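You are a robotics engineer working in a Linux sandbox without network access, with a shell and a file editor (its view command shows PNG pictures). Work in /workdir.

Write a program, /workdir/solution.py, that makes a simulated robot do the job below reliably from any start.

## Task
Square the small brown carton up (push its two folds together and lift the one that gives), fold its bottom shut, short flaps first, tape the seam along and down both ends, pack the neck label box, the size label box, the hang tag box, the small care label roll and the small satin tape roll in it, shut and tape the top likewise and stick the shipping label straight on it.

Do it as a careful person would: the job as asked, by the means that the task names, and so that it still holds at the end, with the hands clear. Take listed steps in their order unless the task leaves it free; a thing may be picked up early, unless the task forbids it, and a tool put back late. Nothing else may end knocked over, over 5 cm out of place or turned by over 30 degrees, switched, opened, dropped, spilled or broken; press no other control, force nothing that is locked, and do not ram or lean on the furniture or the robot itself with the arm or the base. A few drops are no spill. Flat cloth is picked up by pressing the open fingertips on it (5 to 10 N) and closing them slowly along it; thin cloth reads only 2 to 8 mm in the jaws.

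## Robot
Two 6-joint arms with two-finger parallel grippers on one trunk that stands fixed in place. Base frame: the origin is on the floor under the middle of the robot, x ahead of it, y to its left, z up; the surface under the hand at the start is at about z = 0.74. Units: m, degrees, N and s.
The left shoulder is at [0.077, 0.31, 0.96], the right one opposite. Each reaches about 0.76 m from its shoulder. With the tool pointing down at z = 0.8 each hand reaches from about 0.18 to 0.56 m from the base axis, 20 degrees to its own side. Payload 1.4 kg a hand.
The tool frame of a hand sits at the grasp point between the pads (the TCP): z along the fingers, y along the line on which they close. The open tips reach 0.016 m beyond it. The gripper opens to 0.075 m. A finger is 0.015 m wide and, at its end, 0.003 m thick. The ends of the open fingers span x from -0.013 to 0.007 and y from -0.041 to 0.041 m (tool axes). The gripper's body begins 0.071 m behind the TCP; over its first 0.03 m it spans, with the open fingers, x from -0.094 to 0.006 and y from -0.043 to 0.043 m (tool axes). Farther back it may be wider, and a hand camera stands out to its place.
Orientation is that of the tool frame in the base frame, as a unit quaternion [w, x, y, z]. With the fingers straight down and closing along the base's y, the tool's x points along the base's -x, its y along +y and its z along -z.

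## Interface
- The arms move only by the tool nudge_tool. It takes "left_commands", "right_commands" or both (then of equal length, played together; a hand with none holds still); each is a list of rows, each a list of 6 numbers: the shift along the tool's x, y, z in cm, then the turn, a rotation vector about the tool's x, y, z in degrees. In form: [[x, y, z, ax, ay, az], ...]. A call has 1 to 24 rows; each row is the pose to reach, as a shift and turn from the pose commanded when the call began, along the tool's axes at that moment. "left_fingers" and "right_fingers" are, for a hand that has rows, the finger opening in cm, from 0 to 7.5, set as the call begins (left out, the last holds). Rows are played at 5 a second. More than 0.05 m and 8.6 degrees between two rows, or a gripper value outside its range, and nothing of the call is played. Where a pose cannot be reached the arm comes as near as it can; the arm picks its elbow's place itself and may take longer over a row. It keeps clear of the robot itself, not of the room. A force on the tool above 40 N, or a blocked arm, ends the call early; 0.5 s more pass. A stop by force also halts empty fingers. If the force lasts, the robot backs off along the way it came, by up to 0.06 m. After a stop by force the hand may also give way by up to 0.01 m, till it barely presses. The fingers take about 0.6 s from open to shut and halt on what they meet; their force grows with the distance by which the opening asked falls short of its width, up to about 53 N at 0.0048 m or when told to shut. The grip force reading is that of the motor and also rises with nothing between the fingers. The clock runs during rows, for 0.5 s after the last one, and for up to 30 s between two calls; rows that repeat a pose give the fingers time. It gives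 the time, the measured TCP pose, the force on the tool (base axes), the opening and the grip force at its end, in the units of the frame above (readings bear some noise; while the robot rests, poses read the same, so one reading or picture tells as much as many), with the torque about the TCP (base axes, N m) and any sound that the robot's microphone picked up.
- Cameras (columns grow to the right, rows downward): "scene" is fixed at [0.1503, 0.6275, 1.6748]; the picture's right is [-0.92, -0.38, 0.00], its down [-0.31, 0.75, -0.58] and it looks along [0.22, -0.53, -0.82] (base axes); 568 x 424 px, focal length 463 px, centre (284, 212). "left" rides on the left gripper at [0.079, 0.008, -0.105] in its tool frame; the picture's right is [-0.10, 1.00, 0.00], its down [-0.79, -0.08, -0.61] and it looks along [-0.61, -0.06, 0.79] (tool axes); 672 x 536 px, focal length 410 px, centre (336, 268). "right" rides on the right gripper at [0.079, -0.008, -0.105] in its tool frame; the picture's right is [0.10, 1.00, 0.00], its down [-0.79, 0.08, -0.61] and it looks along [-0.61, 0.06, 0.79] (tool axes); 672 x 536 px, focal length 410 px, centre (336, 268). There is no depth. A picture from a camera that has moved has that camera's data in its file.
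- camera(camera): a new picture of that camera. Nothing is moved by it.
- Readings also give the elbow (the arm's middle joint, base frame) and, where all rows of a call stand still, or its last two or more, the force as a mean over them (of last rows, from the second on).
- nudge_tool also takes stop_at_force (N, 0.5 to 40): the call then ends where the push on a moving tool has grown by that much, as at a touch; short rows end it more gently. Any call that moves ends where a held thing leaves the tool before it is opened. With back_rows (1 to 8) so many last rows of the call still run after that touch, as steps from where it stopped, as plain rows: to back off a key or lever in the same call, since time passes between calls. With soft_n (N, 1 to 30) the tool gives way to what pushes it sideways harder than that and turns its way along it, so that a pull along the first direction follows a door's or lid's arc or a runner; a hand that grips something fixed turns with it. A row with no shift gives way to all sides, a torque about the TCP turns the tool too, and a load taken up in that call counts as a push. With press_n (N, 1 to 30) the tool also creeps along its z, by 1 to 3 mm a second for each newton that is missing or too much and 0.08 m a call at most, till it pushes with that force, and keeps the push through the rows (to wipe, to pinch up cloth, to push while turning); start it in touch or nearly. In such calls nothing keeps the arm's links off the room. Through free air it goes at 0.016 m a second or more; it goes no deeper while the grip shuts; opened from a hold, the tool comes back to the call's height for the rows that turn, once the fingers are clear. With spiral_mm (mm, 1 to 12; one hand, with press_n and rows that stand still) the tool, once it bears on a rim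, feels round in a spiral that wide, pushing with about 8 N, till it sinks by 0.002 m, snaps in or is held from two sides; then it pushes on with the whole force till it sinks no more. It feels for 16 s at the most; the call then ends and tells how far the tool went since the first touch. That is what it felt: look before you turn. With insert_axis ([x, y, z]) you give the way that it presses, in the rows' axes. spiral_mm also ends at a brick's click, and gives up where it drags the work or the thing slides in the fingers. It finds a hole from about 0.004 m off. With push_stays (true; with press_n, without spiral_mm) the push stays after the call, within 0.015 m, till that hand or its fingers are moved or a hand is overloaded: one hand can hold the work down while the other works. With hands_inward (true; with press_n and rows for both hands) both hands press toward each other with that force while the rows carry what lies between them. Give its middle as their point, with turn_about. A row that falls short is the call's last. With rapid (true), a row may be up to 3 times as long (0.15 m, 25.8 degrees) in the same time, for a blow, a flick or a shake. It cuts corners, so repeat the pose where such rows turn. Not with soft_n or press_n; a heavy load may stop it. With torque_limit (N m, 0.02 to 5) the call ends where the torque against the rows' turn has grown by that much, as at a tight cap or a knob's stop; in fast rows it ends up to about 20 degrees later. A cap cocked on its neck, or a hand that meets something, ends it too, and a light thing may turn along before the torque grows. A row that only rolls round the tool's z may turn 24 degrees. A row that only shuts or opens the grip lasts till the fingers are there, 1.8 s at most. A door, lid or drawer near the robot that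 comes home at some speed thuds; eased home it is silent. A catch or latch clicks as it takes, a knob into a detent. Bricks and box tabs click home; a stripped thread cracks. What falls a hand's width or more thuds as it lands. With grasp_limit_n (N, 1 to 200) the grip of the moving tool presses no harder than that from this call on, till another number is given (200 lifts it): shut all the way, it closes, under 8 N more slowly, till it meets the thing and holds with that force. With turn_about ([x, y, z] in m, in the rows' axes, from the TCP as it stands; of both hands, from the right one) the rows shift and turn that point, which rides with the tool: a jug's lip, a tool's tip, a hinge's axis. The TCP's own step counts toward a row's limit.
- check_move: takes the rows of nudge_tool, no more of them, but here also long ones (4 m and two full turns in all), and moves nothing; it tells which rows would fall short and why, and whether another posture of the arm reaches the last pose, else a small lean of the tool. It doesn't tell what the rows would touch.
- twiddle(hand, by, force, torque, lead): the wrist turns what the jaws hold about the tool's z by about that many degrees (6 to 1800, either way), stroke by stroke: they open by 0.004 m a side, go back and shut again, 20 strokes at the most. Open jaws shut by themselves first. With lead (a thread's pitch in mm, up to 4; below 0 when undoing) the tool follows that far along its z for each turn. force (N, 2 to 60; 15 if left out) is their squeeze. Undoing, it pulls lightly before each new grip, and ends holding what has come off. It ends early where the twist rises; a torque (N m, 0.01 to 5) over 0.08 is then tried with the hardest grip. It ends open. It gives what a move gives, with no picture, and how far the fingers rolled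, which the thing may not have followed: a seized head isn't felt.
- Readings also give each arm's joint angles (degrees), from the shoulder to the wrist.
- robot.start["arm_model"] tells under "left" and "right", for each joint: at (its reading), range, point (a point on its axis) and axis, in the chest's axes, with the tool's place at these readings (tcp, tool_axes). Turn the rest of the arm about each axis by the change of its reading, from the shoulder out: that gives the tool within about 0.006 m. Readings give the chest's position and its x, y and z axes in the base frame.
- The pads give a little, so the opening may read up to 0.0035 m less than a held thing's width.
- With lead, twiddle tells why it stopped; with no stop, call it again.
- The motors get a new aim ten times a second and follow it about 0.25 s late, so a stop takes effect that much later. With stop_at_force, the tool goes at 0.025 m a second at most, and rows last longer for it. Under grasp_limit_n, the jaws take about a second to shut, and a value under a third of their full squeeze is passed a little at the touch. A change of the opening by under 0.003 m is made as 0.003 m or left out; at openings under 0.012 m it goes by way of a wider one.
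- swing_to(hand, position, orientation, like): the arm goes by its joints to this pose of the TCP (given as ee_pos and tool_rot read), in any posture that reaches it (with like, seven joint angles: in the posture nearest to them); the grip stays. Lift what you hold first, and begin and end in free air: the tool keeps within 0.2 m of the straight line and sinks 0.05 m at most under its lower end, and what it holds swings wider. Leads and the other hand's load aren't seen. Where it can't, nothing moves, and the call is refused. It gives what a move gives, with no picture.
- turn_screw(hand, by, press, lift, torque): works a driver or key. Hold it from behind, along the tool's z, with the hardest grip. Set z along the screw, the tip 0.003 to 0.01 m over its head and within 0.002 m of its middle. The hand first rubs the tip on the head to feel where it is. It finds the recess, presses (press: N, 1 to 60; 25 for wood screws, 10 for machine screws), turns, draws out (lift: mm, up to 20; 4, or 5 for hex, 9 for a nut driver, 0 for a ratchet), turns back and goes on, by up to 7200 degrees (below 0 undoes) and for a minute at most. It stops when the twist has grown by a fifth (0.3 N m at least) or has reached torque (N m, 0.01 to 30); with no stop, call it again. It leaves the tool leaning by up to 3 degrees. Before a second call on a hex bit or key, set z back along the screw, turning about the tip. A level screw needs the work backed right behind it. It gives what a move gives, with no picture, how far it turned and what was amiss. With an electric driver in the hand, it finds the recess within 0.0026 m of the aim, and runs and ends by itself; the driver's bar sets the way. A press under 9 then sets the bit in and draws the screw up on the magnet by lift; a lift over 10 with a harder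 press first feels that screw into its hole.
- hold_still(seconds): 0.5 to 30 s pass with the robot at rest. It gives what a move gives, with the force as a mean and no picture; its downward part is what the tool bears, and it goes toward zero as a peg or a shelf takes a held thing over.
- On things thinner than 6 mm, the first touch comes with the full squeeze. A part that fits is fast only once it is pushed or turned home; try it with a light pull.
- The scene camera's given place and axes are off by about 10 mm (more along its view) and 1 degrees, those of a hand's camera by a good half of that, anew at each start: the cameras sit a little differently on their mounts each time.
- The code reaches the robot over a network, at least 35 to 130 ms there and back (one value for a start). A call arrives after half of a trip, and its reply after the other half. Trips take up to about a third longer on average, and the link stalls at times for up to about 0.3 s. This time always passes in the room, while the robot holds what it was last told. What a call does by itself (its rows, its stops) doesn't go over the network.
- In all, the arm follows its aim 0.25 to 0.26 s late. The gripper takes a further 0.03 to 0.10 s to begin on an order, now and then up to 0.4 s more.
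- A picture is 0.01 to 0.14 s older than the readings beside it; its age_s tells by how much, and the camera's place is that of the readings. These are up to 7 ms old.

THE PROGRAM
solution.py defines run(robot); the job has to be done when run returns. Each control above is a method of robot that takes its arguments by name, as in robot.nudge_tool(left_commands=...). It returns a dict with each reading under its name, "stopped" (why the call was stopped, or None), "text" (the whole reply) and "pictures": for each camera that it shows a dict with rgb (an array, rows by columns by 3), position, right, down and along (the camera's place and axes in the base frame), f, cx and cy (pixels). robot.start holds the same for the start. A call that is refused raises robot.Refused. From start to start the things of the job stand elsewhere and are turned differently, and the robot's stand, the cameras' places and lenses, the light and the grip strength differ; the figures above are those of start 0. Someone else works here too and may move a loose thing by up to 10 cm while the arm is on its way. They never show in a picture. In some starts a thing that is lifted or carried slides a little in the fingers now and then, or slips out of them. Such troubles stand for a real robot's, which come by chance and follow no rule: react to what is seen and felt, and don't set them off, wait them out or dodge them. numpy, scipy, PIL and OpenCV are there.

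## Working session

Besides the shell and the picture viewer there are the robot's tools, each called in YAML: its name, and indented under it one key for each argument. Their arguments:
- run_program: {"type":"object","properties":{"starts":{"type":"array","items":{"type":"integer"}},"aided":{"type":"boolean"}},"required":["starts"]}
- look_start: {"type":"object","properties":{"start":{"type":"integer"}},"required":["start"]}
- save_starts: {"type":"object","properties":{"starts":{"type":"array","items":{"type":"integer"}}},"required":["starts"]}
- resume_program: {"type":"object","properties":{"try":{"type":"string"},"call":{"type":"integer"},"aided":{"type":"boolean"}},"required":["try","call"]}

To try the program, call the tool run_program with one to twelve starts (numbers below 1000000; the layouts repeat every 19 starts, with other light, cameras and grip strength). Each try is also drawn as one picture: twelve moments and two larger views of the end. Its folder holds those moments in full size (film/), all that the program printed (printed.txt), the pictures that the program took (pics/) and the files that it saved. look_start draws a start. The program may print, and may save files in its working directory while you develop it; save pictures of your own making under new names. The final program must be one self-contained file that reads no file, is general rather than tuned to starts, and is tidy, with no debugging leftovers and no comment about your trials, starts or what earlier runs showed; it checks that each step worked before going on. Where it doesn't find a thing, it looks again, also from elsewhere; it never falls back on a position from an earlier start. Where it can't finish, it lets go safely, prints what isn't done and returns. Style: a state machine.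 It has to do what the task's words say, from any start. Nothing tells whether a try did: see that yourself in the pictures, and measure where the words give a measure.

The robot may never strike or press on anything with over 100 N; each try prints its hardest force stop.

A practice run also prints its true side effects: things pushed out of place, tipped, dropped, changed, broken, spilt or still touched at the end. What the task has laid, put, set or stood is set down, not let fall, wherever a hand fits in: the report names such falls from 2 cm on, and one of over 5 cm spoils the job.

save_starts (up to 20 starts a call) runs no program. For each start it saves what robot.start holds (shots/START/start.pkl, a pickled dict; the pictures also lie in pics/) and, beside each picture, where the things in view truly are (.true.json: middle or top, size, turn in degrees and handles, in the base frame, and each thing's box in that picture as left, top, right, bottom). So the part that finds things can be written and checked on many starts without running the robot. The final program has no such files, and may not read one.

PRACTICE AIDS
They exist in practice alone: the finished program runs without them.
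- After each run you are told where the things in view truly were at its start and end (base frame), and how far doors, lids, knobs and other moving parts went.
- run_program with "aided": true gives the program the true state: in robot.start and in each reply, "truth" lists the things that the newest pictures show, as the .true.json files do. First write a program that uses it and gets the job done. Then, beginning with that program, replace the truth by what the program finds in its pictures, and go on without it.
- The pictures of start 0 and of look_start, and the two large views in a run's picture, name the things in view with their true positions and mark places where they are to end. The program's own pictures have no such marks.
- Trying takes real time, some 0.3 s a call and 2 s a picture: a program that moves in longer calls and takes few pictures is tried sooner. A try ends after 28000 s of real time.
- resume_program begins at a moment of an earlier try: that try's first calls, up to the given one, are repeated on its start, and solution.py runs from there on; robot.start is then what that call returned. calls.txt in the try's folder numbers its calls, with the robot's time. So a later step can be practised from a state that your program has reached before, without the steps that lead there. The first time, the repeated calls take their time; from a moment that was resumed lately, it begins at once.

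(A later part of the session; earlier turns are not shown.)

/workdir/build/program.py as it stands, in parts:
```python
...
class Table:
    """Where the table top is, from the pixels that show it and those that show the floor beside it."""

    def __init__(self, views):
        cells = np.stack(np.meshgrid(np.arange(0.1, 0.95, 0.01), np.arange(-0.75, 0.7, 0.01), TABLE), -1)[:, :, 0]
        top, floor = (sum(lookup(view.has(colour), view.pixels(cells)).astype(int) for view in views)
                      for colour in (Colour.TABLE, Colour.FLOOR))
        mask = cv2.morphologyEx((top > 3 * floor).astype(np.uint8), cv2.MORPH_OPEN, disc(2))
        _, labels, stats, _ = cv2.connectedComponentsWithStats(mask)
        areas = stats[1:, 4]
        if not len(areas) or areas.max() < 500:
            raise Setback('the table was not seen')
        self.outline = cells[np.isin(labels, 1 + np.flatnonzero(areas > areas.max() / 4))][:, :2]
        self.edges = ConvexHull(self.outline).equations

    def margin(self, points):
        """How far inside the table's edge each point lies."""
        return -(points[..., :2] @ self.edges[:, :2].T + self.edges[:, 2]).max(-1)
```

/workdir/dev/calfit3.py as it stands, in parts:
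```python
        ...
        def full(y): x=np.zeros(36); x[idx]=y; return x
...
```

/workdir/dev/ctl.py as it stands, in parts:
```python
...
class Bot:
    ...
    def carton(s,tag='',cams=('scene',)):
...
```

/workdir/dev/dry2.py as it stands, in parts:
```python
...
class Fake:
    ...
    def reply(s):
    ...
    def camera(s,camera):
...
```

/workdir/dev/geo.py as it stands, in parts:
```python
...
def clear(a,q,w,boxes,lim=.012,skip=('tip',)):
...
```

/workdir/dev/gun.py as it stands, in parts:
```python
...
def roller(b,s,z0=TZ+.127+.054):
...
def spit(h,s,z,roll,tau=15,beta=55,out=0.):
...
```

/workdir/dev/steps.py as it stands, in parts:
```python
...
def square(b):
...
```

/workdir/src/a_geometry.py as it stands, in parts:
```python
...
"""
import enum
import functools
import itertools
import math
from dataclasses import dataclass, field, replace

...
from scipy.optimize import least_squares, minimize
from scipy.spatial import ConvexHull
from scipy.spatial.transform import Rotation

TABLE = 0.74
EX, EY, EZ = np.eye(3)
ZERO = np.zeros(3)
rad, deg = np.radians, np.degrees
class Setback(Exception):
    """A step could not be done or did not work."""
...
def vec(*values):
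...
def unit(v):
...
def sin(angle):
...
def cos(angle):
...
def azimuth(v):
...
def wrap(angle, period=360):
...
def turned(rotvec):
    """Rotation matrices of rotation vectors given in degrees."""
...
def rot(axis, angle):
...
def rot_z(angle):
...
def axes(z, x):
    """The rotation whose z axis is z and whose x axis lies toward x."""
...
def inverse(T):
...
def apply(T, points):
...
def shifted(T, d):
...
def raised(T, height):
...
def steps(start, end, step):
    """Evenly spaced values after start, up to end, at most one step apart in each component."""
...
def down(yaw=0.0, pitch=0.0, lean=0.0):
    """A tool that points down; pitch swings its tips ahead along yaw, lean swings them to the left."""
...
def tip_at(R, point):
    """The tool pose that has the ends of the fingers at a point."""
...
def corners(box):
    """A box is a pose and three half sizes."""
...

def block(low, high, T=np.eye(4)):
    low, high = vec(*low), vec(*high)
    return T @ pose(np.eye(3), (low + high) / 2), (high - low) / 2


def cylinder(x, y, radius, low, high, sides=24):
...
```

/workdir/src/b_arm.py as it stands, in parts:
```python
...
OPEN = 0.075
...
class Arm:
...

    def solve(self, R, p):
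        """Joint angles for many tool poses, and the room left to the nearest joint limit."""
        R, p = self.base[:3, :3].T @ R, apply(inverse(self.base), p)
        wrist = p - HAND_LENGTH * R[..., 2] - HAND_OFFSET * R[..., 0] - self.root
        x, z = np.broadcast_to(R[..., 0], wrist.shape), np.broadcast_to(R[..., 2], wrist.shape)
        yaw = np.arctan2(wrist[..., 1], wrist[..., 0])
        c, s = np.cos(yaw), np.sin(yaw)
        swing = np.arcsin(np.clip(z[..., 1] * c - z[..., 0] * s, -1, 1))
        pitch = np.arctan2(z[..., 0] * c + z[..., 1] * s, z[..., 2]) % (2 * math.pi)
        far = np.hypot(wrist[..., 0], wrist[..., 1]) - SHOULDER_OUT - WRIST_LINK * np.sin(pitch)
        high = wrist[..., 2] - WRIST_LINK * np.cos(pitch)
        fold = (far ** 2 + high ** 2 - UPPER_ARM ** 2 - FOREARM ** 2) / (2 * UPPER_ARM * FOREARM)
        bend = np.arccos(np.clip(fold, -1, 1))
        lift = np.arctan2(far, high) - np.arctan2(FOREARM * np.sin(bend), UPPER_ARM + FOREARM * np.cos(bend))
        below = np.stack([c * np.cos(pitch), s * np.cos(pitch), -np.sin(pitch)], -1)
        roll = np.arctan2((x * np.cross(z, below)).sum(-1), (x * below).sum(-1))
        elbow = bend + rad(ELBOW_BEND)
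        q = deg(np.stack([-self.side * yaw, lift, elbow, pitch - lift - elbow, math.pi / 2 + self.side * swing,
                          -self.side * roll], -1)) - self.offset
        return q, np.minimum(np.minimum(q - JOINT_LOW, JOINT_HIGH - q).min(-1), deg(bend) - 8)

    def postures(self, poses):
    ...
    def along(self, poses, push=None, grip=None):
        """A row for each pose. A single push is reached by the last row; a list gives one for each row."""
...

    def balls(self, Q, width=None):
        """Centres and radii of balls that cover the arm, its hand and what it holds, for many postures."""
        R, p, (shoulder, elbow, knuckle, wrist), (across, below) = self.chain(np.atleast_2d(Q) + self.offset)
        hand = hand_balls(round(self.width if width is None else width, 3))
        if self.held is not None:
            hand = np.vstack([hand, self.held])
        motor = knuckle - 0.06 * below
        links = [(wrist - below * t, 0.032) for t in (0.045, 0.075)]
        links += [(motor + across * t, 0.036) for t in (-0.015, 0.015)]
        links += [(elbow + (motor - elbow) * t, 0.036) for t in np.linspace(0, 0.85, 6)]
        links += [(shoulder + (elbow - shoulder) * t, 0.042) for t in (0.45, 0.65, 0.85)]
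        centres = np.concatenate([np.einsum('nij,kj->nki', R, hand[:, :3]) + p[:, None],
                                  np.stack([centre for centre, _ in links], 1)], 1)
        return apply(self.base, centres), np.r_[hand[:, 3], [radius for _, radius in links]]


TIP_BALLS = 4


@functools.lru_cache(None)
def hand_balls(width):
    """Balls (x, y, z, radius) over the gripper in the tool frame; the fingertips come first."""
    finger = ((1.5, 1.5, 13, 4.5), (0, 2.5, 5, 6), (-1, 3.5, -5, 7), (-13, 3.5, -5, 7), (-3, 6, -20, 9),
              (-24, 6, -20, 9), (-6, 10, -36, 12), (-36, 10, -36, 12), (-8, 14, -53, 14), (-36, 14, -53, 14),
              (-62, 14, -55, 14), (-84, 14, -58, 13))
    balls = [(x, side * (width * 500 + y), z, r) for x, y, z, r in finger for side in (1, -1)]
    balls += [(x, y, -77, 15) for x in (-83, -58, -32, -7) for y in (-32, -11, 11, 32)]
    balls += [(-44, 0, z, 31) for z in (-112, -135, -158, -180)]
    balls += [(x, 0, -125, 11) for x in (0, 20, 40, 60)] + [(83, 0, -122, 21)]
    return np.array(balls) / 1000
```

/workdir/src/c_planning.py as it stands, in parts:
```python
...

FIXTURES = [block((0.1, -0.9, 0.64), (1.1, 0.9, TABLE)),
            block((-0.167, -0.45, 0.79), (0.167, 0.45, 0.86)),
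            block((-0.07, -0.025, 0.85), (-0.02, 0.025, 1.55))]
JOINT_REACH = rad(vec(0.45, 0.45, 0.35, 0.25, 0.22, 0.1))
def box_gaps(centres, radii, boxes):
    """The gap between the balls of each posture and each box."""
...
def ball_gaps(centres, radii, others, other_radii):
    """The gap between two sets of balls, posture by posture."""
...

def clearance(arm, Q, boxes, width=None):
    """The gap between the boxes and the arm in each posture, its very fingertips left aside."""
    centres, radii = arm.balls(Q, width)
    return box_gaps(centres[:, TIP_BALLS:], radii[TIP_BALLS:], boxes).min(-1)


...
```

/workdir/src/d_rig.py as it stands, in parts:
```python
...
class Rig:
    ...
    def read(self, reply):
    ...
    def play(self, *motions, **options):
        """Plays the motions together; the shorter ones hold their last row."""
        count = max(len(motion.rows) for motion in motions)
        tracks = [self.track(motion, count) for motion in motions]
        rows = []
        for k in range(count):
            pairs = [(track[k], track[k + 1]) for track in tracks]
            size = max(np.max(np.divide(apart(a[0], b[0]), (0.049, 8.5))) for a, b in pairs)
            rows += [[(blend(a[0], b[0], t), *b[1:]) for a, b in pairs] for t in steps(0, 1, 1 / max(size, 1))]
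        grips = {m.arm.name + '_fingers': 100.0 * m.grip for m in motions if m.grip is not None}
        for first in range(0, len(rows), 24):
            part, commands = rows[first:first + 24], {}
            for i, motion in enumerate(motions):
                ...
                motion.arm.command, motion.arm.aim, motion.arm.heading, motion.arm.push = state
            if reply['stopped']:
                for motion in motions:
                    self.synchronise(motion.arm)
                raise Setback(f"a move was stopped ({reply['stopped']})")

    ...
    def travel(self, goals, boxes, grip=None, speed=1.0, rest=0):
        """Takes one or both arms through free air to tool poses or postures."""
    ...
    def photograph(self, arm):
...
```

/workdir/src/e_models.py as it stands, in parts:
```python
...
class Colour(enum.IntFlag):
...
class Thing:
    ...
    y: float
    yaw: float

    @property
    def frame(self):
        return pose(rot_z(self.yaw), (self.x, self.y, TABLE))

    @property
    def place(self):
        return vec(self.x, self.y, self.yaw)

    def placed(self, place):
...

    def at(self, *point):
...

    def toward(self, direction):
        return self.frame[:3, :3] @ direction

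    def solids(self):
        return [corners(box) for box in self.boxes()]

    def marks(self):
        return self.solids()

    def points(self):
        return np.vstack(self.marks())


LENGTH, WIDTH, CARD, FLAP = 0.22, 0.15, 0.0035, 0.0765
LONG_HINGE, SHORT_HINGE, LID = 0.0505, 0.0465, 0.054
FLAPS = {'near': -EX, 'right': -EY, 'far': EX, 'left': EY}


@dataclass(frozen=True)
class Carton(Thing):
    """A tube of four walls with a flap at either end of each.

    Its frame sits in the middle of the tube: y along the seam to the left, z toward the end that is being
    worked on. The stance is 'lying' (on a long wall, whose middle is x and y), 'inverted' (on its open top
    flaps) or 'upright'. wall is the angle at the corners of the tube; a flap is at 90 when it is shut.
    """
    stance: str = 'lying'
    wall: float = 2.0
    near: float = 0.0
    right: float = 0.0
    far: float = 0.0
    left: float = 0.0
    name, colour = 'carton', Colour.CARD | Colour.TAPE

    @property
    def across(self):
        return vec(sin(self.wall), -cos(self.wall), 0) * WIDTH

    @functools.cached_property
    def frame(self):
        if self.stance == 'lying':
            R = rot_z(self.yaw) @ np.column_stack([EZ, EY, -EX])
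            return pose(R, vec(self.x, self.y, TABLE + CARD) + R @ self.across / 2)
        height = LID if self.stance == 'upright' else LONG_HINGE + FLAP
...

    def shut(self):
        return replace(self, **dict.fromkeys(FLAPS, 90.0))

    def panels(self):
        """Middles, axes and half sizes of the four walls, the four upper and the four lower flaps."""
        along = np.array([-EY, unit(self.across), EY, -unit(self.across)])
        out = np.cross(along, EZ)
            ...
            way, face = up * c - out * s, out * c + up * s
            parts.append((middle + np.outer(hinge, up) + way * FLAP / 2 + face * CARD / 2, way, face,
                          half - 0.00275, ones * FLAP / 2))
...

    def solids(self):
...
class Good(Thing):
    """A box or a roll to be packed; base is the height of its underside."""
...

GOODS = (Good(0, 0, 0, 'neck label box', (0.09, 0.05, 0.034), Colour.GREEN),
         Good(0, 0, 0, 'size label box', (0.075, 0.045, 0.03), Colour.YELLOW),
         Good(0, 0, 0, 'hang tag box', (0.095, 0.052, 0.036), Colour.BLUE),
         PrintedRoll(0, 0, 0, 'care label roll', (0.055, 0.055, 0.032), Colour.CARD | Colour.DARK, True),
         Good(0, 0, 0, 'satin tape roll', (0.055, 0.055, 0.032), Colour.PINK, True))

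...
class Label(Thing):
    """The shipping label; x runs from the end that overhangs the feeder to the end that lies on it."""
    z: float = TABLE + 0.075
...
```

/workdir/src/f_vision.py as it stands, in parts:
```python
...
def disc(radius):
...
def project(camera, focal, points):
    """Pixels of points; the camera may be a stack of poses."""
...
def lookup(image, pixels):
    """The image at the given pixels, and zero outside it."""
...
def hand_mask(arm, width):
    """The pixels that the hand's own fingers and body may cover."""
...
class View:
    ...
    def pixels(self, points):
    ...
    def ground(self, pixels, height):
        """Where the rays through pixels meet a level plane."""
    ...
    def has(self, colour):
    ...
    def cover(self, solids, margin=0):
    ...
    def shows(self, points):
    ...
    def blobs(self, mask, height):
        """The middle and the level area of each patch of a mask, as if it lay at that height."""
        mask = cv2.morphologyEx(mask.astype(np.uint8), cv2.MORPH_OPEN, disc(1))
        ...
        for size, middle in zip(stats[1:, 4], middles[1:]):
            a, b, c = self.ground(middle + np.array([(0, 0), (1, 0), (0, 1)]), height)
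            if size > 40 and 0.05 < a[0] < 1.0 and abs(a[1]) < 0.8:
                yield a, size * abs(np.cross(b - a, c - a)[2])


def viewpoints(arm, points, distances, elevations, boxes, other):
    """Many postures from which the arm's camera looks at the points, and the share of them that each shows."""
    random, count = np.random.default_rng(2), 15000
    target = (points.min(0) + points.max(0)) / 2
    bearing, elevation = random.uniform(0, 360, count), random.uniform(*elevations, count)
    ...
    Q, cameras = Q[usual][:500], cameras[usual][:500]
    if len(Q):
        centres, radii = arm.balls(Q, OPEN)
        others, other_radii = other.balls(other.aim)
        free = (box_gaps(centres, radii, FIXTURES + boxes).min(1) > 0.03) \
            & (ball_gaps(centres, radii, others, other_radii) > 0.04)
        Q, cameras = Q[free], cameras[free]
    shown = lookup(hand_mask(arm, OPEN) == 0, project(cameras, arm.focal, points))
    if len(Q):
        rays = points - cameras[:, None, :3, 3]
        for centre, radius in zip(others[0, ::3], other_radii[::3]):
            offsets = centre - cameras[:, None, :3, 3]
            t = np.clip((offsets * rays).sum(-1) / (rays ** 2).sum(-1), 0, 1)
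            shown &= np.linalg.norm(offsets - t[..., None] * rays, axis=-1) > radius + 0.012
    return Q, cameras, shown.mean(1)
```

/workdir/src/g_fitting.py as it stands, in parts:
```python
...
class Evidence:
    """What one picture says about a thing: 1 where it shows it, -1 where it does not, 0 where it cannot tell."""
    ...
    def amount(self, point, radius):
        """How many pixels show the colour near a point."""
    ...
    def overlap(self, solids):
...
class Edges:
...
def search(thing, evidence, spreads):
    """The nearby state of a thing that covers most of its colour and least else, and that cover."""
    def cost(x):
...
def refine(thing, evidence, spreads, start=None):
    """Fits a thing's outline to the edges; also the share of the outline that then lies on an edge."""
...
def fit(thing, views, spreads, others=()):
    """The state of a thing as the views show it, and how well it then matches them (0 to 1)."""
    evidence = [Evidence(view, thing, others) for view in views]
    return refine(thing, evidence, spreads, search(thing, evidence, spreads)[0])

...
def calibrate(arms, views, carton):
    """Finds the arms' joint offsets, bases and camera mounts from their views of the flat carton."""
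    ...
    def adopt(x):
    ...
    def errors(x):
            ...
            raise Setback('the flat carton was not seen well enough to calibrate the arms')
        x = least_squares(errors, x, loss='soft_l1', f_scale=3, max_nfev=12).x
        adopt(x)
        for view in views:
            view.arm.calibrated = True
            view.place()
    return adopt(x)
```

```bash
cd /workdir; python - <<'E'
import re
def sub(f,a,b,n=1):
    s=open(f).read(); assert s.count(a)>=1,(f,a); open(f,'w').write(s.replace(a,b) if n==0 else s.replace(a,b,n))
f='src/a_geometry.py'
sub(f,"import enum\n","import collections\nimport enum\n")
sub(f,"from dataclasses import dataclass, field, replace","from dataclasses import dataclass, replace")
sub(f,"from scipy.spatial import ConvexHull\n","from scipy.spatial import KDTree\n")
sub(f,'''def block(low''','''def lattice(boxes, spacing=0.025):
    """Points all through some boxes."""
    return np.vstack([apply(T, list(itertools.product(*(np.linspace(-h, h, 1 + math.ceil(2 * h / spacing))
                                                        for h in half)))) for T, half in boxes])


def block(low''')
f='src/b_arm.py'
sub(f,'''    def solve(self''','''    @property
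    def rest(self):
        return pose(down(0, 20), (0.3, 0.42 * self.side, 1.0))

    def bearing(self, point):
        return azimuth(point[:2] - self.root[:2])

    def solve(self''')
sub(f,"def balls(self, Q, width=None):","def balls(self, Q, width=None, held=None):")
sub(f,'''        if self.held is not None:
            hand = np.vstack([hand, self.held])''','''        hand = np.vstack([hand, *(extra for extra in (self.held, held) if extra is not None)])''')
f='src/c_planning.py'
sub(f,'''def clearance(arm, Q, boxes, width=None):
    """The gap between the boxes and the arm in each posture, its very fingertips left aside."""
    centres, radii = arm.balls(Q, width)
    return box_gaps(centres[:, TIP_BALLS:], radii[TIP_BALLS:], boxes).min(-1)
''','''def ease(arm, poses, boxes, width=0.0, held=None, gap=0.015):
    """1 if the arm reaches all poses with room to spare and a gap to the boxes, below 0 if it cannot."""
    Q, room = arm.postures(poses)
    if room.min() < 0:
        return room.min() / 6
    return min(1.0, room.min() / 6, box_gaps(*arm.balls(Q, width, held), boxes).min() / gap)


def easiest(options, merit, cost=lambda option: 0.0):
    """The option whose merit, which is 1 at most, exceeds its cost by most; and that merit."""
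    best, record = None, -np.inf
    for option in sorted(options, key=cost):
        if 1 - cost(option) <= record:
            break
        value = merit(option) - cost(option)
        if value > record:
            best, record = option, value
    return best, record + cost(best)
''')
sub(f,'''FIXTURES = [block((0.1, -0.9, 0.64), (1.1, 0.9, TABLE)),
            block((-0.167, -0.45, 0.79), (0.167, 0.45, 0.86)),
            block((-0.07, -0.025, 0.85), (-0.02, 0.025, 1.55))]''','''TRUNK = [block((-0.167, -0.45, 0.79), (0.167, 0.45, 0.86)), block((-0.07, -0.025, 0.85), (-0.02, 0.025, 1.55))]
FIXTURES = [block((-0.2, -0.9, 0.64), (1.1, 0.9, TABLE)), *TRUNK]''')
f='src/d_rig.py'
sub(f,'''            if reply['stopped']:
''','''            if reply['stopped'] or 'out of reach' in reply['text']:
''')
sub(f,'''({reply['stopped']})")''','''({reply['stopped'] or 'out of reach'})")''')
f='src/b_arm.py'
sub(f,'''TIP_BALLS = 4


''','')
sub(f,"in the tool frame; the fingertips come first.","in the tool frame.")
f='src/e_models.py'
s=open(f).read()
s=s.replace('''    def toward(self''','''    def over(self, *point):
        """A point in level axes that start on the table under the thing."""
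        return vec(self.x, self.y, TABLE) + rot_z(self.yaw) @ point

    def toward(self''').replace("return self.frame[:3, :3] @ direction","return rot_z(self.yaw) @ direction")
s=s.replace('''    yaw: float

    @property
    def frame(self):
        return pose(rot_z(self.yaw), (self.x, self.y, TABLE))
''','''    yaw: float
    other_colours, period = Colour.WHITE, 180

    @property
    def frame(self):
        return pose(rot_z(self.yaw), (self.x, self.y, TABLE))
''',1)
s=s.replace("0.0505, 0.0465, 0.054","0.0505, 0.0465, 0.0523")
s=s.replace("parts.append((middle + np.outer(hinge, up) + way * FLAP / 2 + face * CARD / 2, way, face,","parts.append((middle + out * CARD / 2 + np.outer(hinge, up) + way * FLAP / 2, way, face,")
s=s.replace('''    def shut(self):
        return replace(self, **dict.fromkeys(FLAPS, 90.0))
''','''    def shut(self):
        return replace(self, **dict.fromkeys(FLAPS, 90.0))

    def opened(self):
        return replace(self, **dict.fromkeys(FLAPS, 0.0))
''')
i=s.index("    def solids(self):\n        return [apply(self.frame, cylinder(0, 0, self.size[0]")
s=s[:i]+'''    def solids(self):
        if self.round:
            return [apply(self.frame, cylinder(0, 0, self.size[0] / 2, 0, self.size[2]))]
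        return super().solids()

    def balls(self, tool):
        """Balls that cover it, in the frame of a tool that holds it."""
        points = apply(inverse(tool), lattice([(T, half - 0.012) for T, half in self.boxes()], 0.04))
        return np.c_[points, np.full(len(points), 0.014)]


class PrintedRoll(Good):
    """A roll whose own colour is too like the table's; it is known by the mouth of its card core."""

    def marks(self):
        return [apply(self.frame, cylinder(0, 0, 0.0195, self.size[2], self.size[2]))]


GOODS = (Good(0, 0, 0, 'neck label box', (0.09, 0.05, 0.034), Colour.GREEN),
         Good(0, 0, 0, 'size label box', (0.075, 0.045, 0.03), Colour.YELLOW),
         Good(0, 0, 0, 'hang tag box', (0.095, 0.052, 0.036), Colour.BLUE),
         PrintedRoll(0, 0, 0, 'care label roll', (0.055, 0.055, 0.032), Colour.CARD | Colour.DARK, True),
         Good(0, 0, 0, 'satin tape roll', (0.055, 0.055, 0.032), Colour.PINK, True))


@dataclass(frozen=True)
class Gun(Thing):
    """The tape gun, lying on its side; its frame is in its middle, with x from the handle to the roller."""
    name, colour, other_colours, period = 'tape gun', Colour.RED | Colour.PINK, Colour.TAPE | Colour.CARD, 360

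    @property
    def frame(self):
        return pose(rot_z(self.yaw), (self.x, self.y, TABLE + 0.029))

    def marks(self):
        return [corners(block((-0.1535, -0.0295, -0.018), (-0.023, -0.0085, 0.018), self.frame)),
                apply(self.frame, cylinder(0.038, 0.008, 0.037, 0.025, 0.025))]

    def boxes(self):
        return [block(low, high, self.frame) for low, high in (
            ((-0.154, -0.03, -0.029), (-0.01, -0.008, 0.018)), ((-0.017, -0.047, -0.029), (0.093, 0.063, 0.029)),
            ((0.06, -0.063, -0.029), (0.154, 0.0, 0.027)))]


@dataclass(frozen=True)
class Label(Thing):
    """The shipping label; x runs from the end that overhangs the feeder to the end that lies on it."""
    z: float = TABLE + 0.075
    name, colour = 'shipping label', Colour.WHITE

    @property
    def frame(self):
        return pose(rot_z(self.yaw), (self.x, self.y, self.z))

    def boxes(self):
        return [block((-0.05, -0.032, 0), (0.05, 0.032, 0), self.frame)]


@dataclass(frozen=True)
class Feeder(Thing):
    """What the label lies on; it has the label's place."""
    name, colour = 'label feeder', Colour.DARK

    def boxes(self):
        return [block((-0.027, -0.06, 0), (0.093, 0.06, 0.075), self.frame)]


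@dataclass(frozen=True)
class Board(Thing):
    """The instruction board, which leans back along x from the middle of its foot."""
    name, colour, other_colours, period = 'board', Colour.WHITE, ~Colour.WHITE, 360

    def marks(self):
        return [corners(self.slab(0.003))]

    def boxes(self):
        return [self.slab(0.15)]

    def slab(self, thickness):
        return block((0, -0.213, 0), (thickness, 0.213, 0.341), self.frame @ pose(rot(EY, 29.7), ZERO))


class Scene(dict):
    """The things on the table by name, as they were last seen or left."""

    def note(self, thing):
        self[thing.name] = thing
        return thing

    def others(self, *things):
        return [other for other in self.values() if all(other.name != thing.name for thing in things)]

    def boxes(self, *without):
        return [box for other in self.others(*without) for box in other.boxes()]
'''
open(f,'w').write(s)
f='src/f_vision.py'
sub(f,'''            a, b, c = self.ground(middle + np.array([(0, 0), (1, 0), (0, 1)]), height)
            if size > 40 and 0.05 < a[0] < 1.0 and abs(a[1]) < 0.8:
                yield a, size * abs(np.cross(b - a, c - a)[2])''','''            point = self.ground(middle, height)
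            if size > 40 and -0.15 < point[0] < 1.0 and abs(point[1]) < 0.8:
                yield point, size''')
sub(f,"The middle and the level area of each patch of a mask, as if it lay at that height.","The middle of each patch of a mask, as if it lay at that height, and its size in pixels.")
sub(f,'''def viewpoints(arm, points, distances, elevations, boxes, other):
    """Many postures from which the arm's camera looks at the points, and the share of them that each shows."""
    random, count''','''def viewpoints(arm, points, distances, elevations, boxes, other):
    """Many postures from which the arm's camera looks at the points, and the share of them that each shows."""
    others, other_radii = other
    random, count''')
sub(f,'''    if len(Q):
        centres, radii = arm.balls(Q, OPEN)
        others, other_radii = other.balls(other.aim)
        free = (box_gaps(centres, radii, FIXTURES + boxes).min(1) > 0.03) \\
            & (ball_gaps(centres, radii, others, other_radii) > 0.04)
        Q, cameras = Q[free], cameras[free]
    shown = lookup(hand_mask(arm, OPEN) == 0, project(cameras, arm.focal, points))
    if len(Q):
        rays = points - cameras[:, None, :3, 3]
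        for centre, radius in zip(others[0, ::3], other_radii[::3]):
            offsets = centre - cameras[:, None, :3, 3]
            t = np.clip((offsets * rays).sum(-1) / (rays ** 2).sum(-1), 0, 1)
            shown &= np.linalg.norm(offsets - t[..., None] * rays, axis=-1) > radius + 0.012
    return Q, cameras, shown.mean(1)''','''    centres, radii = arm.balls(Q, OPEN)
    free = (box_gaps(centres, radii, FIXTURES + boxes).min(1) > 0.03) & (ball_gaps(centres, radii, *other) > 0.04)
    Q, cameras = Q[free], cameras[free]
    shown = lookup(hand_mask(arm, OPEN) == 0, project(cameras, arm.focal, points))
    rays = points - cameras[:, None, :3, 3]
    for centre, radius in zip(others[0, ::3], other_radii[::3]):
        offsets = centre - cameras[:, None, :3, 3]
        t = np.clip((offsets * rays).sum(-1) / (rays ** 2).sum(-1), 0, 1)
        shown &= np.linalg.norm(offsets - t[..., None] * rays, axis=-1) > radius + 0.012
    return Q, cameras, shown.mean(1)''')
f='src/g_fitting.py'
sub(f,'''    evidence = [Evidence(view, thing, others) for view in views]
    return refine(thing, evidence, spreads, search(thing, evidence, spreads)[0])''','''    def matters(other, view):
        nearer = math.dist(other.at(0, 0, 0), view.camera[:3, 3]) < math.dist(thing.at(0, 0, 0), view.camera[:3, 3])
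        return nearer or (other.colour | other.other_colours) & thing.colour

    evidence = [Evidence(view, thing, [other for other in others if matters(other, view)]) for view in views]
    return refine(thing, evidence, spreads, search(thing, evidence, spreads)[0])''')
sub(f,'''        x = least_squares(errors, x, loss='soft_l1', f_scale=3, max_nfev=12).x
        adopt(x)
''','''        x = least_squares(errors, x, loss='soft_l1', f_scale=3, max_nfev=12).x
        scatter = np.sqrt(np.mean(errors(x) ** 2))
''')
sub(f,'''            view.place()
    return adopt(x)''','''            view.place()
    if scatter > 5:
        raise Setback('the views of the flat carton do not agree')
    return adopt(x)''')
E
cat > src/h_eyes.py <<'E'
# ------------------------------------------------------------------------------------------ finding things

PLACE = {'x': 0.015, 'y': 0.015, 'yaw': 6}
MATCH = 0.55
UNSEEN = [block((0.17, -0.9, TABLE), (1.1, 0.9, 0.87)), block((0.62, -0.9, TABLE), (1.1, 0.9, 1.1))]
SURVEY = (((0.36, 0.36), (0.36, -0.47)), ((0.6, 0.32), (0.62, -0.36)), ((0.42, 0.1), (0.62, -0.08)))
OUTSKIRTS = ((0.45, -0.62), (0.2, -0.62), (0.0, -0.65), (0.7, -0.55), (0.38, -0.2), (0.3, 0.52), (0.55, 0.52),
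             (0.25, 0.15), (0.72, 0.1))


def unknowns(thing, spreads):
    """A roll has no turn to be seen."""
    return {key: spread for key, spread in spreads.items() if key != 'yaw' or not getattr(thing, 'round', False)}


def find(thing, views, others, spreads=None):
    """Searches whole pictures for a thing; its best fit and how well that matches."""
    evidence = [Evidence(view, thing, others) for view in views]
    points = apply(inverse(pose(rot_z(thing.yaw), (thing.x, thing.y, 0))), thing.points())
    middle, size = (points.min(0) + points.max(0)) / 2, np.ptp(points[:, :2], axis=0).max()

    def guess(point, yaw):
        return thing.placed((*(point - rot_z(yaw) @ middle)[:2], yaw))

    patches = [(abs(math.log(count / (1 + item.view.cover(guess(point, 0).marks()).sum()))), point)
               for item in evidence for point, count in item.view.blobs(item.score > 0, middle[2])]
    spreads = unknowns(thing, {**(spreads or {}), 'x': size / 6, 'y': size / 6, 'yaw': 15})
    yaws = range(-thing.period // 2, thing.period // 2, 20) if 'yaw' in spreads else [thing.yaw]
    tried, best = [], (thing, 0.0)
    for misfit, point in sorted(patches, key=lambda patch: patch[0]):
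        if misfit > 1.5 or len(tried) == 5 or best[1] > 0.8:
            break
        if all(math.dist(point, earlier) > size / 2 for earlier in tried):
            tried.append(point)
            near = sorted(evidence, key=lambda item: -item.amount(point, size / 2))[:3]
            guesses = sorted((guess(point, yaw) for yaw in yaws),
                             key=lambda each: -sum(item.overlap(each.marks()) for item in near))
            rough = max((search(each, near, spreads) for each in guesses[:4]), key=lambda result: result[1])[0]
            best = max(best, refine(rough, near, spreads), key=lambda result: result[1])
    return best


class Table:
    """Where the table top is, from the pixels that show it and those that show the floor beside it."""
    CORNER, CELL = vec(-0.2, -0.85), 0.01

    def __init__(self, views):
        cells = np.stack(np.meshgrid(np.arange(102), np.arange(155), 0, indexing='ij'), -1)[:, :, 0]
        cells = cells * self.CELL + (*self.CORNER, TABLE)
        top, floor = (sum(lookup(view.has(colour), view.pixels(cells)).astype(int) for view in views)
                      for colour in (Colour.TABLE, Colour.FLOOR))
        mask = cv2.morphologyEx((top > 3 * floor).astype(np.uint8), cv2.MORPH_OPEN, disc(2))
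        _, labels, stats, _ = cv2.connectedComponentsWithStats(mask)
        areas = stats[1:, 4]
        if not len(areas) or areas.max() < 500:
            raise Setback('the table was not seen')
        large = np.isin(labels, 1 + np.flatnonzero(areas > areas.max() / 4)).astype(np.uint8)
        inside = cv2.fillConvexPoly(np.zeros_like(mask), cv2.convexHull(cv2.findNonZero(large)), 1)
        inside[cv2.morphologyEx((floor > top).astype(np.uint8), cv2.MORPH_OPEN, disc(2)) > 0] = 0
        within, without = (cv2.distanceTransform(part, cv2.DIST_L2, 5) for part in (inside, 1 - inside))
        self.depth = (within - without) * self.CELL

    def margin(self, points):
        """How far inside the table's edge each point lies."""
        cells = np.clip(np.rint((points[..., :2] - self.CORNER) / self.CELL), 0, np.subtract(self.depth.shape, 1))
        return self.depth[cells[..., 0].astype(int), cells[..., 1].astype(int)]


def patch(x, y):
    return lattice([block((x - 0.15, y - 0.15, TABLE), (x + 0.15, y + 0.15, TABLE))], 0.075)


class Eyes:
    """Takes the hand cameras to where they see things, and keeps the scene up to date."""

    def __init__(self, rig, scene):
        self.rig, self.scene = rig, scene

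    def shoot(self, subjects, boxes, distances=(0.42, 0.56), elevations=(50, 88), earlier=()):
        """A picture by each arm of the points given for it, from elsewhere than the earlier pictures."""
        goals = {}
        for arm, points in subjects.items():
            other = self.rig.other(arm)
            Q, cameras, shown = viewpoints(arm, points, distances, elevations, boxes,
                                           other.balls(goals.get(other, other.aim)))
            novelty = np.min([np.linalg.norm(cameras[:, :3, 3] - view.camera[:3, 3], axis=1) for view in earlier]
                             + [np.full(len(Q), 0.15)], axis=0)
            if len(Q):
                goals[arm] = Q[np.argmax(4 * shown + 8 * novelty - cameras[:, 2, 2] - np.abs(Q - arm.aim).max(1) / 150)]
        if goals:
            self.rig.travel(goals, boxes, grip=OPEN, rest=1)
        return [self.rig.photograph(arm) for arm in goals]

    def survey(self):
        """Calibrates the arms against the flat carton, finds every thing and gives the table."""
        self.scene.clear()
        views = [view for spots in SURVEY
                 for view in self.shoot({arm: patch(*spot) for arm, spot in zip(self.rig.arms, spots)}, UNSEEN)]
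        blank = self.rough_blank(views)
        for arm in self.rig.arms:
            views += self.walk_round(arm, blank)
        self.scene.note(calibrate(self.rig.arms, views, blank))
        board, quality = find(Board(0, 0, 0), views, self.scene.values())
        if quality > 0.3:
            self.scene.note(board)
        for thing in (Gun(0.45, -0.5, 0), Label(0.6, -0.3, 0), *sorted(GOODS, key=lambda good: good.colour)[::-1]):
            self.seek(thing, views, self.rig.arms, UNSEEN)
        label = self.scene['shipping label']
        feeder = max((Feeder(label.x, label.y, label.yaw + turn) for turn in (0, 180)),
                     key=lambda each: sum((view.cover(each.solids()) & view.has(each.colour)).sum() for view in views))
        self.scene.note(label.placed(self.scene.note(feeder).place))
        return Table(views)

    @staticmethod
    def rough_blank(views):
        """The flat carton is by far the largest patch of card."""
        patches = [(size * math.dist(point, view.camera[:3, 3]) ** 2, point) for view in views
                   for point, size in view.blobs(view.has(Colour.CARD), TABLE)]
        if not patches:
            raise Setback('the flat carton was not found')
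        point = max(patches, key=lambda each: each[0])[1]
        evidence = [Evidence(view, Carton(0, 0, 0)) for view in views]
        guesses = [Carton(*(point + rot_z(yaw) @ EY * WIDTH / 2)[:2], yaw) for yaw in range(-50, 51, 25)]
        return max((search(guess, evidence, {'x': 0.04, 'y': 0.04, 'yaw': 15}) for guess in guesses),
                   key=lambda result: result[1])[0]

    def walk_round(self, arm, blank):
        """Pictures of the flat carton from postures as unlike each other as can be."""
        other = self.rig.other(arm)
        self.rig.travel({other: other.rest}, UNSEEN)
        points = np.array([blank.at(0, y, z) for y in np.linspace(-0.185, 0.185, 6) for z in (-0.127, 0.127)])
        Q, _, shown = viewpoints(arm, points, (0.27, 0.48), (38, 88), UNSEEN, other.balls(other.aim))
        if not len(Q):
            raise Setback('the flat carton cannot be looked at')
        Q, chosen, views = Q[shown >= min(0.7, np.percentile(shown, 80))], [arm.aim], []
        for _ in range(8):
            unlike = np.linalg.norm((Q[:, None] - np.array(chosen)) * (1.5, 1.5, 1, 1, 1.5, 0.6), axis=2).min(1)
            chosen.append(Q[np.argmax(unlike)])
        while len(chosen) > 1:
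            nearest = 1 + np.argmin(np.abs(np.array(chosen[1:]) - arm.aim).max(1))
            self.rig.travel({arm: chosen.pop(nearest)}, UNSEEN, rest=1)
            views.append(self.rig.photograph(arm))
        return views

    def seek(self, thing, views, arms, boxes):
        """Finds a thing in the pictures at hand, or else looks over the table for it, adding to them."""
        spots = sorted([*OUTSKIRTS, *sum(SURVEY, ())], key=lambda spot: math.dist(spot, thing.place[:2]))
        new = views
        while True:
            found, quality = find(thing, new, self.scene.others(thing))
            if quality > MATCH:
                return self.scene.note(found)
            if not spots:
                raise Setback(f'the {thing.name} was not found')
            spot = spots.pop(0)
            arm = min(arms, key=lambda each: math.dist(each.root[:2], spot))
            new = self.shoot({arm: patch(*spot)}, boxes + self.scene.boxes(), (0.36, 0.56), earlier=views)
            views += new

    def match(self, thing, views, spreads):
        """The thing as the pictures show it, or None."""
        others, spreads = self.scene.others(thing), unknowns(thing, spreads)
        found, quality = fit(thing, views, spreads, others)
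        if quality < MATCH:
            found, quality = find(thing, views, others, spreads)
            found = replace(found, yaw=thing.yaw + wrap(found.yaw - thing.yaw, thing.period))
        return self.scene.note(found) if quality > MATCH else None

    def look(self, thing, arms, **spreads):
        """Looks at a thing that is expected in that state; the spreads name what else may differ."""
        views = []
        self.scene.note(thing)
        reach = np.ptp(thing.points(), axis=0).max()
        for further in (0.0, 0.08):
            distances = (0.17 + 0.45 * reach + further, 0.3 + 0.6 * reach + further)
            points = thing.points()[::3 if isinstance(thing, Carton) else 1]
            views += self.shoot(dict.fromkeys(arms, points), self.scene.boxes(), distances, (40, 80), views)
            found = views and self.match(thing, views, {**PLACE, **spreads})
            if found:
                return found
        if isinstance(thing, Carton):
            raise Setback('the carton does not look as it should')
        return self.seek(thing, views, arms, [])

    def glance(self, thing, arm):
        """A last look from where the hand hovers, in case the thing has been moved meanwhile."""
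        found = self.match(thing, [self.rig.photograph(arm)], PLACE)
        if not found:
            self.look(thing, [arm])
        if not found or np.any(np.abs(found.place - thing.place) > (0.025, 0.025, 15)):
            raise Setback(f'the {thing.name} is not where it was')
        return found
E
cat > src/i_handling.py <<'E'
# ------------------------------------------------------------------------------ how the hands take the carton

DRAG_SPOTS = {'left': [(x, y) for y in (0.06, 0.0) for x in (-0.03, -0.08, 0.03, 0.09)],
              'right': [(x, y) for y in (-0.19, -0.14) for x in (0.0, -0.06, 0.05, 0.1)]}
OVERBEND, SPRUNG, HANGING = 112, 53, 44


def drag_poses(arm, blanks, spot, turn):
    """The fingertips on one spot of the flat carton, as it passes through these places."""
    points = [blank.over(*spot, 0.009) for blank in blanks]
    return [tip_at(down(arm.bearing(point) + turn, 14 * cos(turn), -14 * sin(turn)), point) for point in points]


def fence_pose(tube, wall):
    """The left fingertips against the left fold of the lying tube; the hand leans off the rising wall."""
    lean = np.interp(wall, (20, 60, 100), (-13, -30, -52))
    return tip_at(down(tube.yaw, 0, lean), tube.over(0, LENGTH / 2 + 0.005, 0.001))


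def arc_pose(tube, wall):
    """The right fingertips beside the right fold, which rises on an arc."""
    lean, out, low = (np.interp(wall, (2, 7, 30, 70, 130), values)
                      for values in ((-8, -8, 0, 12, 30), (6, 6, 5, 4, 12), (8, 6, 10, 16, 16)))
    fold = vec(0, -LENGTH / 2 - WIDTH * cos(wall), CARD + WIDTH * sin(wall))
    return tip_at(down(tube.yaw, 0, lean), tube.over(*(fold - vec(0, out, low) / 1000)))


def righting_poses(tube, stood, slant, side):
    """The way in to the upper bottom flap of the lying tube, the swing that stands it up, and the way out."""
    def hand(pitch, yaw, point):
        return tip_at(rot_z(yaw) @ rot(EY, pitch) @ rot_z(slant) @ axes(EX, EY * side), point)

    start = tube.over(-0.097, -WIDTH * cos(tube.wall), 1.5 * CARD + WIDTH * sin(tube.wall))
    end = stood.at(*stood.across / 2)
    entry = [hand(35, tube.yaw, start + tube.toward(d)) for d in ((-0.06, 0, 0.04), (-0.035, -0.01, 0), ZERO)]
    swing = [hand(35, tube.yaw, start + EZ * 0.045)]
    for pitch, height in ((42, 0.24), (60, 0.275), (80, 0.265), (93, 0.245), (93, 0.222)):
        share = np.interp(pitch, (35, 80), (0, 1))
        x, y, _ = start + (end - start) * share
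        swing.append(hand(pitch, tube.yaw + (stood.yaw - tube.yaw) * share, vec(x, y, TABLE + height)))
    return entry, swing, [shifted(swing[-1], EZ * 0.01 - swing[-1][:3, 2] * 0.04)]


def pinch_pose(arm, carton, lift=0.0):
    """The fingers about the standing short flap on the arm's side."""
    point = carton.at(0, arm.side * (LENGTH + CARD) / 2, SHORT_HINGE + FLAP - 0.028 + lift)
    return tip_at(down(carton.yaw + carton.wall - 90, 35), point)


def passing(start, end, step=0.015, turn=4.0):
    """The states through which a carton passes, the last one included."""
    def state(carton):
        return vec(carton.x, carton.y, carton.yaw, carton.yaw + carton.wall)

    return [replace(end.placed(values), wall=values[3] - values[2])
            for values in steps(state(start), state(end), vec(step, step, turn, turn))]


def sheared(stood):
    """The standing tube pushed past square, to the stop of its folds, so that it then stays square."""
    return replace(stood, x=stood.x + 0.027, y=stood.y + 0.01, yaw=stood.yaw - 33, wall=138.0)


@dataclass(frozen=True)
class Fold:
    """Folds a flap by pressing the slanted edge of the shut fingers down on its free edge.

    The push is nearly vertical, so it pins the carton rather than shoving it. Lean, pitch and force are
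    given at the flap angles KNOTS.
    """
    flap: str
    along: float
    leans: tuple
    pitches: tuple
    forces: tuple
    KNOTS, TILTS, EDGE = (0, 17, 45, 58, 80, 92), (16, 18, 20, 18, 6, 0), 0.021

    @property
    def short(self):
        return self.flap in ('left', 'right')

    def point(self, angle, out):
        """A point on the outside of the flap, that far from its hinge."""
        o = FLAPS[self.flap]
        span, hinge, way = (LENGTH, SHORT_HINGE, EX) if self.short else (WIDTH, LONG_HINGE, EY)
        return (o * (span + CARD) / 2 + EZ * hinge + way * self.along
                + (EZ * cos(angle) - o * sin(angle)) * out + (o * cos(angle) + EZ * sin(angle)) * 0.002)

    def pose(self, carton, angle):
        o = FLAPS[self.flap]
        lean, pitch = (np.interp(angle, self.KNOTS, values) for values in (self.leans, self.pitches))
        R = rot(-EY if self.short else -EX, pitch) @ axes(o * sin(lean) - EZ * cos(lean), o)
        lower = -np.sign(R[2, 1]) * min(1, pitch / 10)
        slant = vec(-0.677, 0.13 * lower, -0.736)
        rise, run = R @ slant @ EZ, -R @ slant @ o
        flush, out = 90 - azimuth((run, rise)), FLAP - self.EDGE * math.hypot(run, rise)
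        touch = self.point(min(angle, flush), FLAP) + self.point(max(angle, flush), out) - self.point(flush, out)
        return carton.frame @ pose(R, touch - R @ (vec(-0.003, 0.003 * lower, 0.017) + self.EDGE * slant))

    def push(self, carton, angle):
        tilt, force = (np.interp(angle, self.KNOTS, values) for values in (self.TILTS, self.forces))
        return carton.toward(-FLAPS[self.flap] * sin(tilt) - EZ * cos(tilt)) * force

    def press(self, arm, carton, start, end):
        angles = steps(start, end, 6.5)
        return arm.along([self.pose(carton, a) for a in angles], [self.push(carton, a) for a in angles])


RIGHT_FOLD = Fold('right', 0.01, (26,) * 6, (24, 22, 18.5, 17, 14.5, 12.5), (2.5, 5, 3.5, 3.5, 3.5, 3.5))
LEFT_FOLD = Fold('left', -0.02, (30, 30, 30, 30, 34, 37), (18, 15, 9.5, 7, 3, 3), (2.5, 5, 3.5, 3.5, 6, 6))
BRIDGE = Fold('left', -0.017, (31,) * 6, (6,) * 6, (3.5,) * 6)
FAR_FOLD = Fold('far', 0.08, (3, 3, 3, -0.5, -6.5, -8), (57, 57, 57, 54, 48, 47), (4, 8.5, 5.5, 5.5, 6.2, 7))
NEAR_FOLD = Fold('near', 0.055, (21, 21, 21, 22, 31, 35.5), (25, 25, 21, 18, 12, 12), (4.8, 10, 6.6, 6.6, 7.4, 8.4))


def pin_pose(carton):
    """The right fingertips on the far flap, to keep it shut while the near one is folded."""
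    return tip_at(down(carton.yaw, 38, 30), carton.at(0.035, -0.085, LID))


def cage_pose(arm, carton, out=0.0, up=0.0):
    """The half open fingers about a corner of the shut carton; the two hands take opposite corners."""
    pitch, inset = (22, 0.013) if arm.side > 0 else (31, 0.011)
    corner = vec(-WIDTH / 2 - CARD, LENGTH / 2 + CARD, 0) + unit(EX - EY) * (inset - out)
    point = carton.at(*corner * arm.side + EZ * (LID - 0.019 + up))
    return tip_at(rot(rot_z(arm.bearing(point)) @ -EY, pitch) @ down(carton.yaw - 45), point)


SPIT_GRIP, SPIT_CLEAR, SPIT_DOWN, SPIT_ROLL = 0.105, 0.15, 0.074, 165


def spit_pose(arm, carton, height, roll, out=0.0):
    """The shut fingertips on an end wall, by which the hands roll the carton over as on a spit."""
    z = -arm.side * EY * cos(15) + (EX * sin(55) - EZ * cos(55)) * sin(15)
    R = rot_z(carton.yaw) @ axes(z, rot(EY, roll - 60) @ -EZ)
    return tip_at(R, carton.over(0, arm.side * (LENGTH / 2 + CARD + out), height))


# ------------------------------------------------------------------- how they take the gun, goods and label

HOVER = 0.045
TURNING_GRIP = pose(rot(EY, -12) @ np.diag([-1.0, 1, -1]), (-0.085, -0.019, -0.003))
TAPING_GRIP = pose(np.diag([1.0, -1, -1]), (-0.037, -0.019, -0.005))
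ROLLER = vec(0.1415, -0.0505, 0)
GUN_LOAD, GUN_SAG, HANDLE = (0.45, vec(0.062, -0.01, 0)), vec(0.002, 0.002, 0.007), 0.022
GUN_BALLS = np.array([(*apply(inverse(TAPING_GRIP), ball[:3]), ball[3]) for ball in (
    *((0.038 + 0.03 * cos(a), 0.008 + 0.03 * sin(a), 0, 0.03) for a in range(0, 360, 60)),
    *((*ROLLER[:2], z, 0.014) for z in (-0.015, 0.015)), (0.12, -0.03, 0, 0.028),
    *((x, -0.019, 0, 0.02) for x in (-0.14, -0.11, -0.08, -0.05)))])

# The roller's way: its place along the seam and over the top, the gun's lean, and the push along and up.
TAPE_RISE = np.array([(-0.16, 0, -10, 0, 0), (-0.14, -0.039, -10, 0, 0), (-0.1255, -0.039, -10, 1, 0),
                      (-0.1255, -0.039, -10, 4, 0), (-0.1255, -0.004, -8, 3, 0), (-0.1255, 0.016, -5, 0, 0),
                      (-0.11, 0.02, 0, 0, 0), (-0.108, 0.012, 0, 0, -5), (-0.03, 0.012, 5, 1, -5)])
TAPE_FALL = np.array([TAPE_RISE[-1], (0.03, 0.012, 20, 0, -5), (0.07, 0.012, 54, 0, -5), (0.1, 0.012, 54, 0, -5),
                      (0.112, 0.012, 54, 0, -3), (0.13, 0.004, 54, 0, 0), (0.13, -0.01, 54, 0, 0),
                      (0.1255, -0.01, 54, -4.5, -1), (0.1255, -0.043, 54, -4.5, 0)])
TAPE_CUT = np.array([TAPE_FALL[-1], (0.1255, -0.043, 54, 0, 0), (0.15, -0.043, 54, 0, 0), (0.17, 0.05, 20, 0, 0)])


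def taping_pose(carton, along, over, lean):
    R = np.column_stack([(0, -sin(lean), -cos(lean)), (0, -cos(lean), sin(lean)), -EX])
    return shifted(carton.frame @ pose(R, vec(0, along, LID + over) - R @ ROLLER) @ TAPING_GRIP, GUN_SAG)


def rolling(arm, carton, way, step):
    rows = [row for a, b in zip(way, way[1:]) for row in steps(a, b, vec(step, step, 5, 9, 9))]
    poses = [taping_pose(carton, *row[:3]) for row in rows]
    forces = [carton.toward((0, *row[3:])) for row in rows]
    lever = apply(inverse(TAPING_GRIP), ROLLER)
    return arm.along(poses, [np.r_[force, np.cross(T[:3, :3] @ lever, force)] for T, force in zip(poses, forces)])


def anchor_poses(carton):
    """Ways for the left hand to pin the carton beside the seam while the gun rolls down the left end."""
    return [tip_at(down(carton.yaw + yaw, pitch) @ rot_z(roll), carton.at(0.056, 0.08, LID))
            for yaw in (-120, -135, -105) for pitch in (55, 63, 45) for roll in (0, -20, 20, -40, 40)]


@dataclass(frozen=True)
class Grasp:
    """A hand about a good, across its width; the fingers point along its x, that far beyond its middle."""
    arm: Arm
    good: Good
    pitch: float
    offset: float = 0.0

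    @property
    def opening(self):
        return min(OPEN, self.good.size[1] + 0.022)

    def pose(self, good):
        point = good.at(self.offset + 0.007 * math.tan(rad(self.pitch)), 0, good.size[2] - 0.016)
        return tip_at(down(good.yaw, self.pitch), point)

    def ease(self, good, boxes):
        T = self.pose(good)
        return ease(self.arm, [T, raised(T, HOVER)], TRUNK + boxes, self.opening, gap=0.006)


@dataclass(frozen=True)
class Berth:
    """A good's place on the carton's middle line: how far right of its middle and how far above its floor."""
    along: float
    layer: float
    pitch: float
    offset: float

    def holding(self, good, carton):
        x, y, z = carton.over(0, -self.along, 2 * CARD + 0.0005 + self.layer)
        return replace(good, x=x, y=y, yaw=carton.yaw - 90, base=z)


BERTHS = {'neck label box': Berth(0.058, 0, 46, 0.018), 'size label box': Berth(0.069, 0.034, 46, 0.007),
          'hang tag box': Berth(-0.044, 0, -3, 0.031), 'care label roll': Berth(-0.004, 0.036, 3, 0),
          'satin tape roll': Berth(-0.066, 0.036, -7, 0)}


def threaded(arm, start, width, held, carton):
    """Poses from inside the carton up past its standing flaps, each as clear of them as reach allows."""
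    changes = np.array(list(itertools.product(np.linspace(-1, 1, 5), (-1, 0, 1), np.linspace(-1, 1, 5), (-1, 0, 1))))
    ahead, aside, boxes, poses = carton.toward(EY), carton.toward(EX), carton.boxes()[:8], [start]
    shifts = changes[:, :2] @ (0.01 * ahead, 0.004 * aside) + EZ * 0.018
    turns = turned(changes[:, 2:] @ (5 * aside, 2 * ahead))
    while poses[-1][2, 3] < TABLE + 0.235:
        R, p = turns @ poses[-1][:3, :3], poses[-1][:3, 3] + shifts
        Q, room = arm.solve(R, p)
        gaps = box_gaps(*arm.balls(Q, width, held), boxes).min(1)
        merit = (np.minimum(gaps, 0.016) / 0.003 + np.minimum(room, 12) / 2
                 + np.minimum(arm.solve(R, p + EZ * 0.04)[1], 12) / 8 - 0.1 * (changes ** 2).sum(1))
        poses.append(pose(R[np.argmax(merit)], p[np.argmax(merit)]))
    return poses


LABEL_PINCH, LABEL_ACROSS = 0.018, 0.038


def peeling_poses(label, slant):
    """The way in to the overhanging end of the label, and the way off the feeder with it."""
    R = rot_z(label.yaw + slant) @ rot(EY, 18) @ axes(EX, EY)
    return [tip_at(R, label.at(LABEL_PINCH - 0.05 - back, 0, up))
            for back, up in ((0.045, 0), (0, 0), (0.04, 0.02), (0.09, 0.06))]


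def laying_pose(carton, slant, up):
    """The right hand holding the label aslant, with its free end on the far flap."""
    R, free = rot_z(carton.yaw + 90) @ rot(EY, 28) @ rot_z(slant) @ axes(EX, EY), 0.1 - LABEL_PINCH
    return tip_at(R, carton.at(LABEL_ACROSS, 0.05 - free * cos(28), LID + free * sin(28) + up))


def dab_pose(carton, along, across=0.0):
    return tip_at(down(carton.yaw - 90, 40), carton.at(LABEL_ACROSS + across, along, LID))
E
```

```text
(no output)
```

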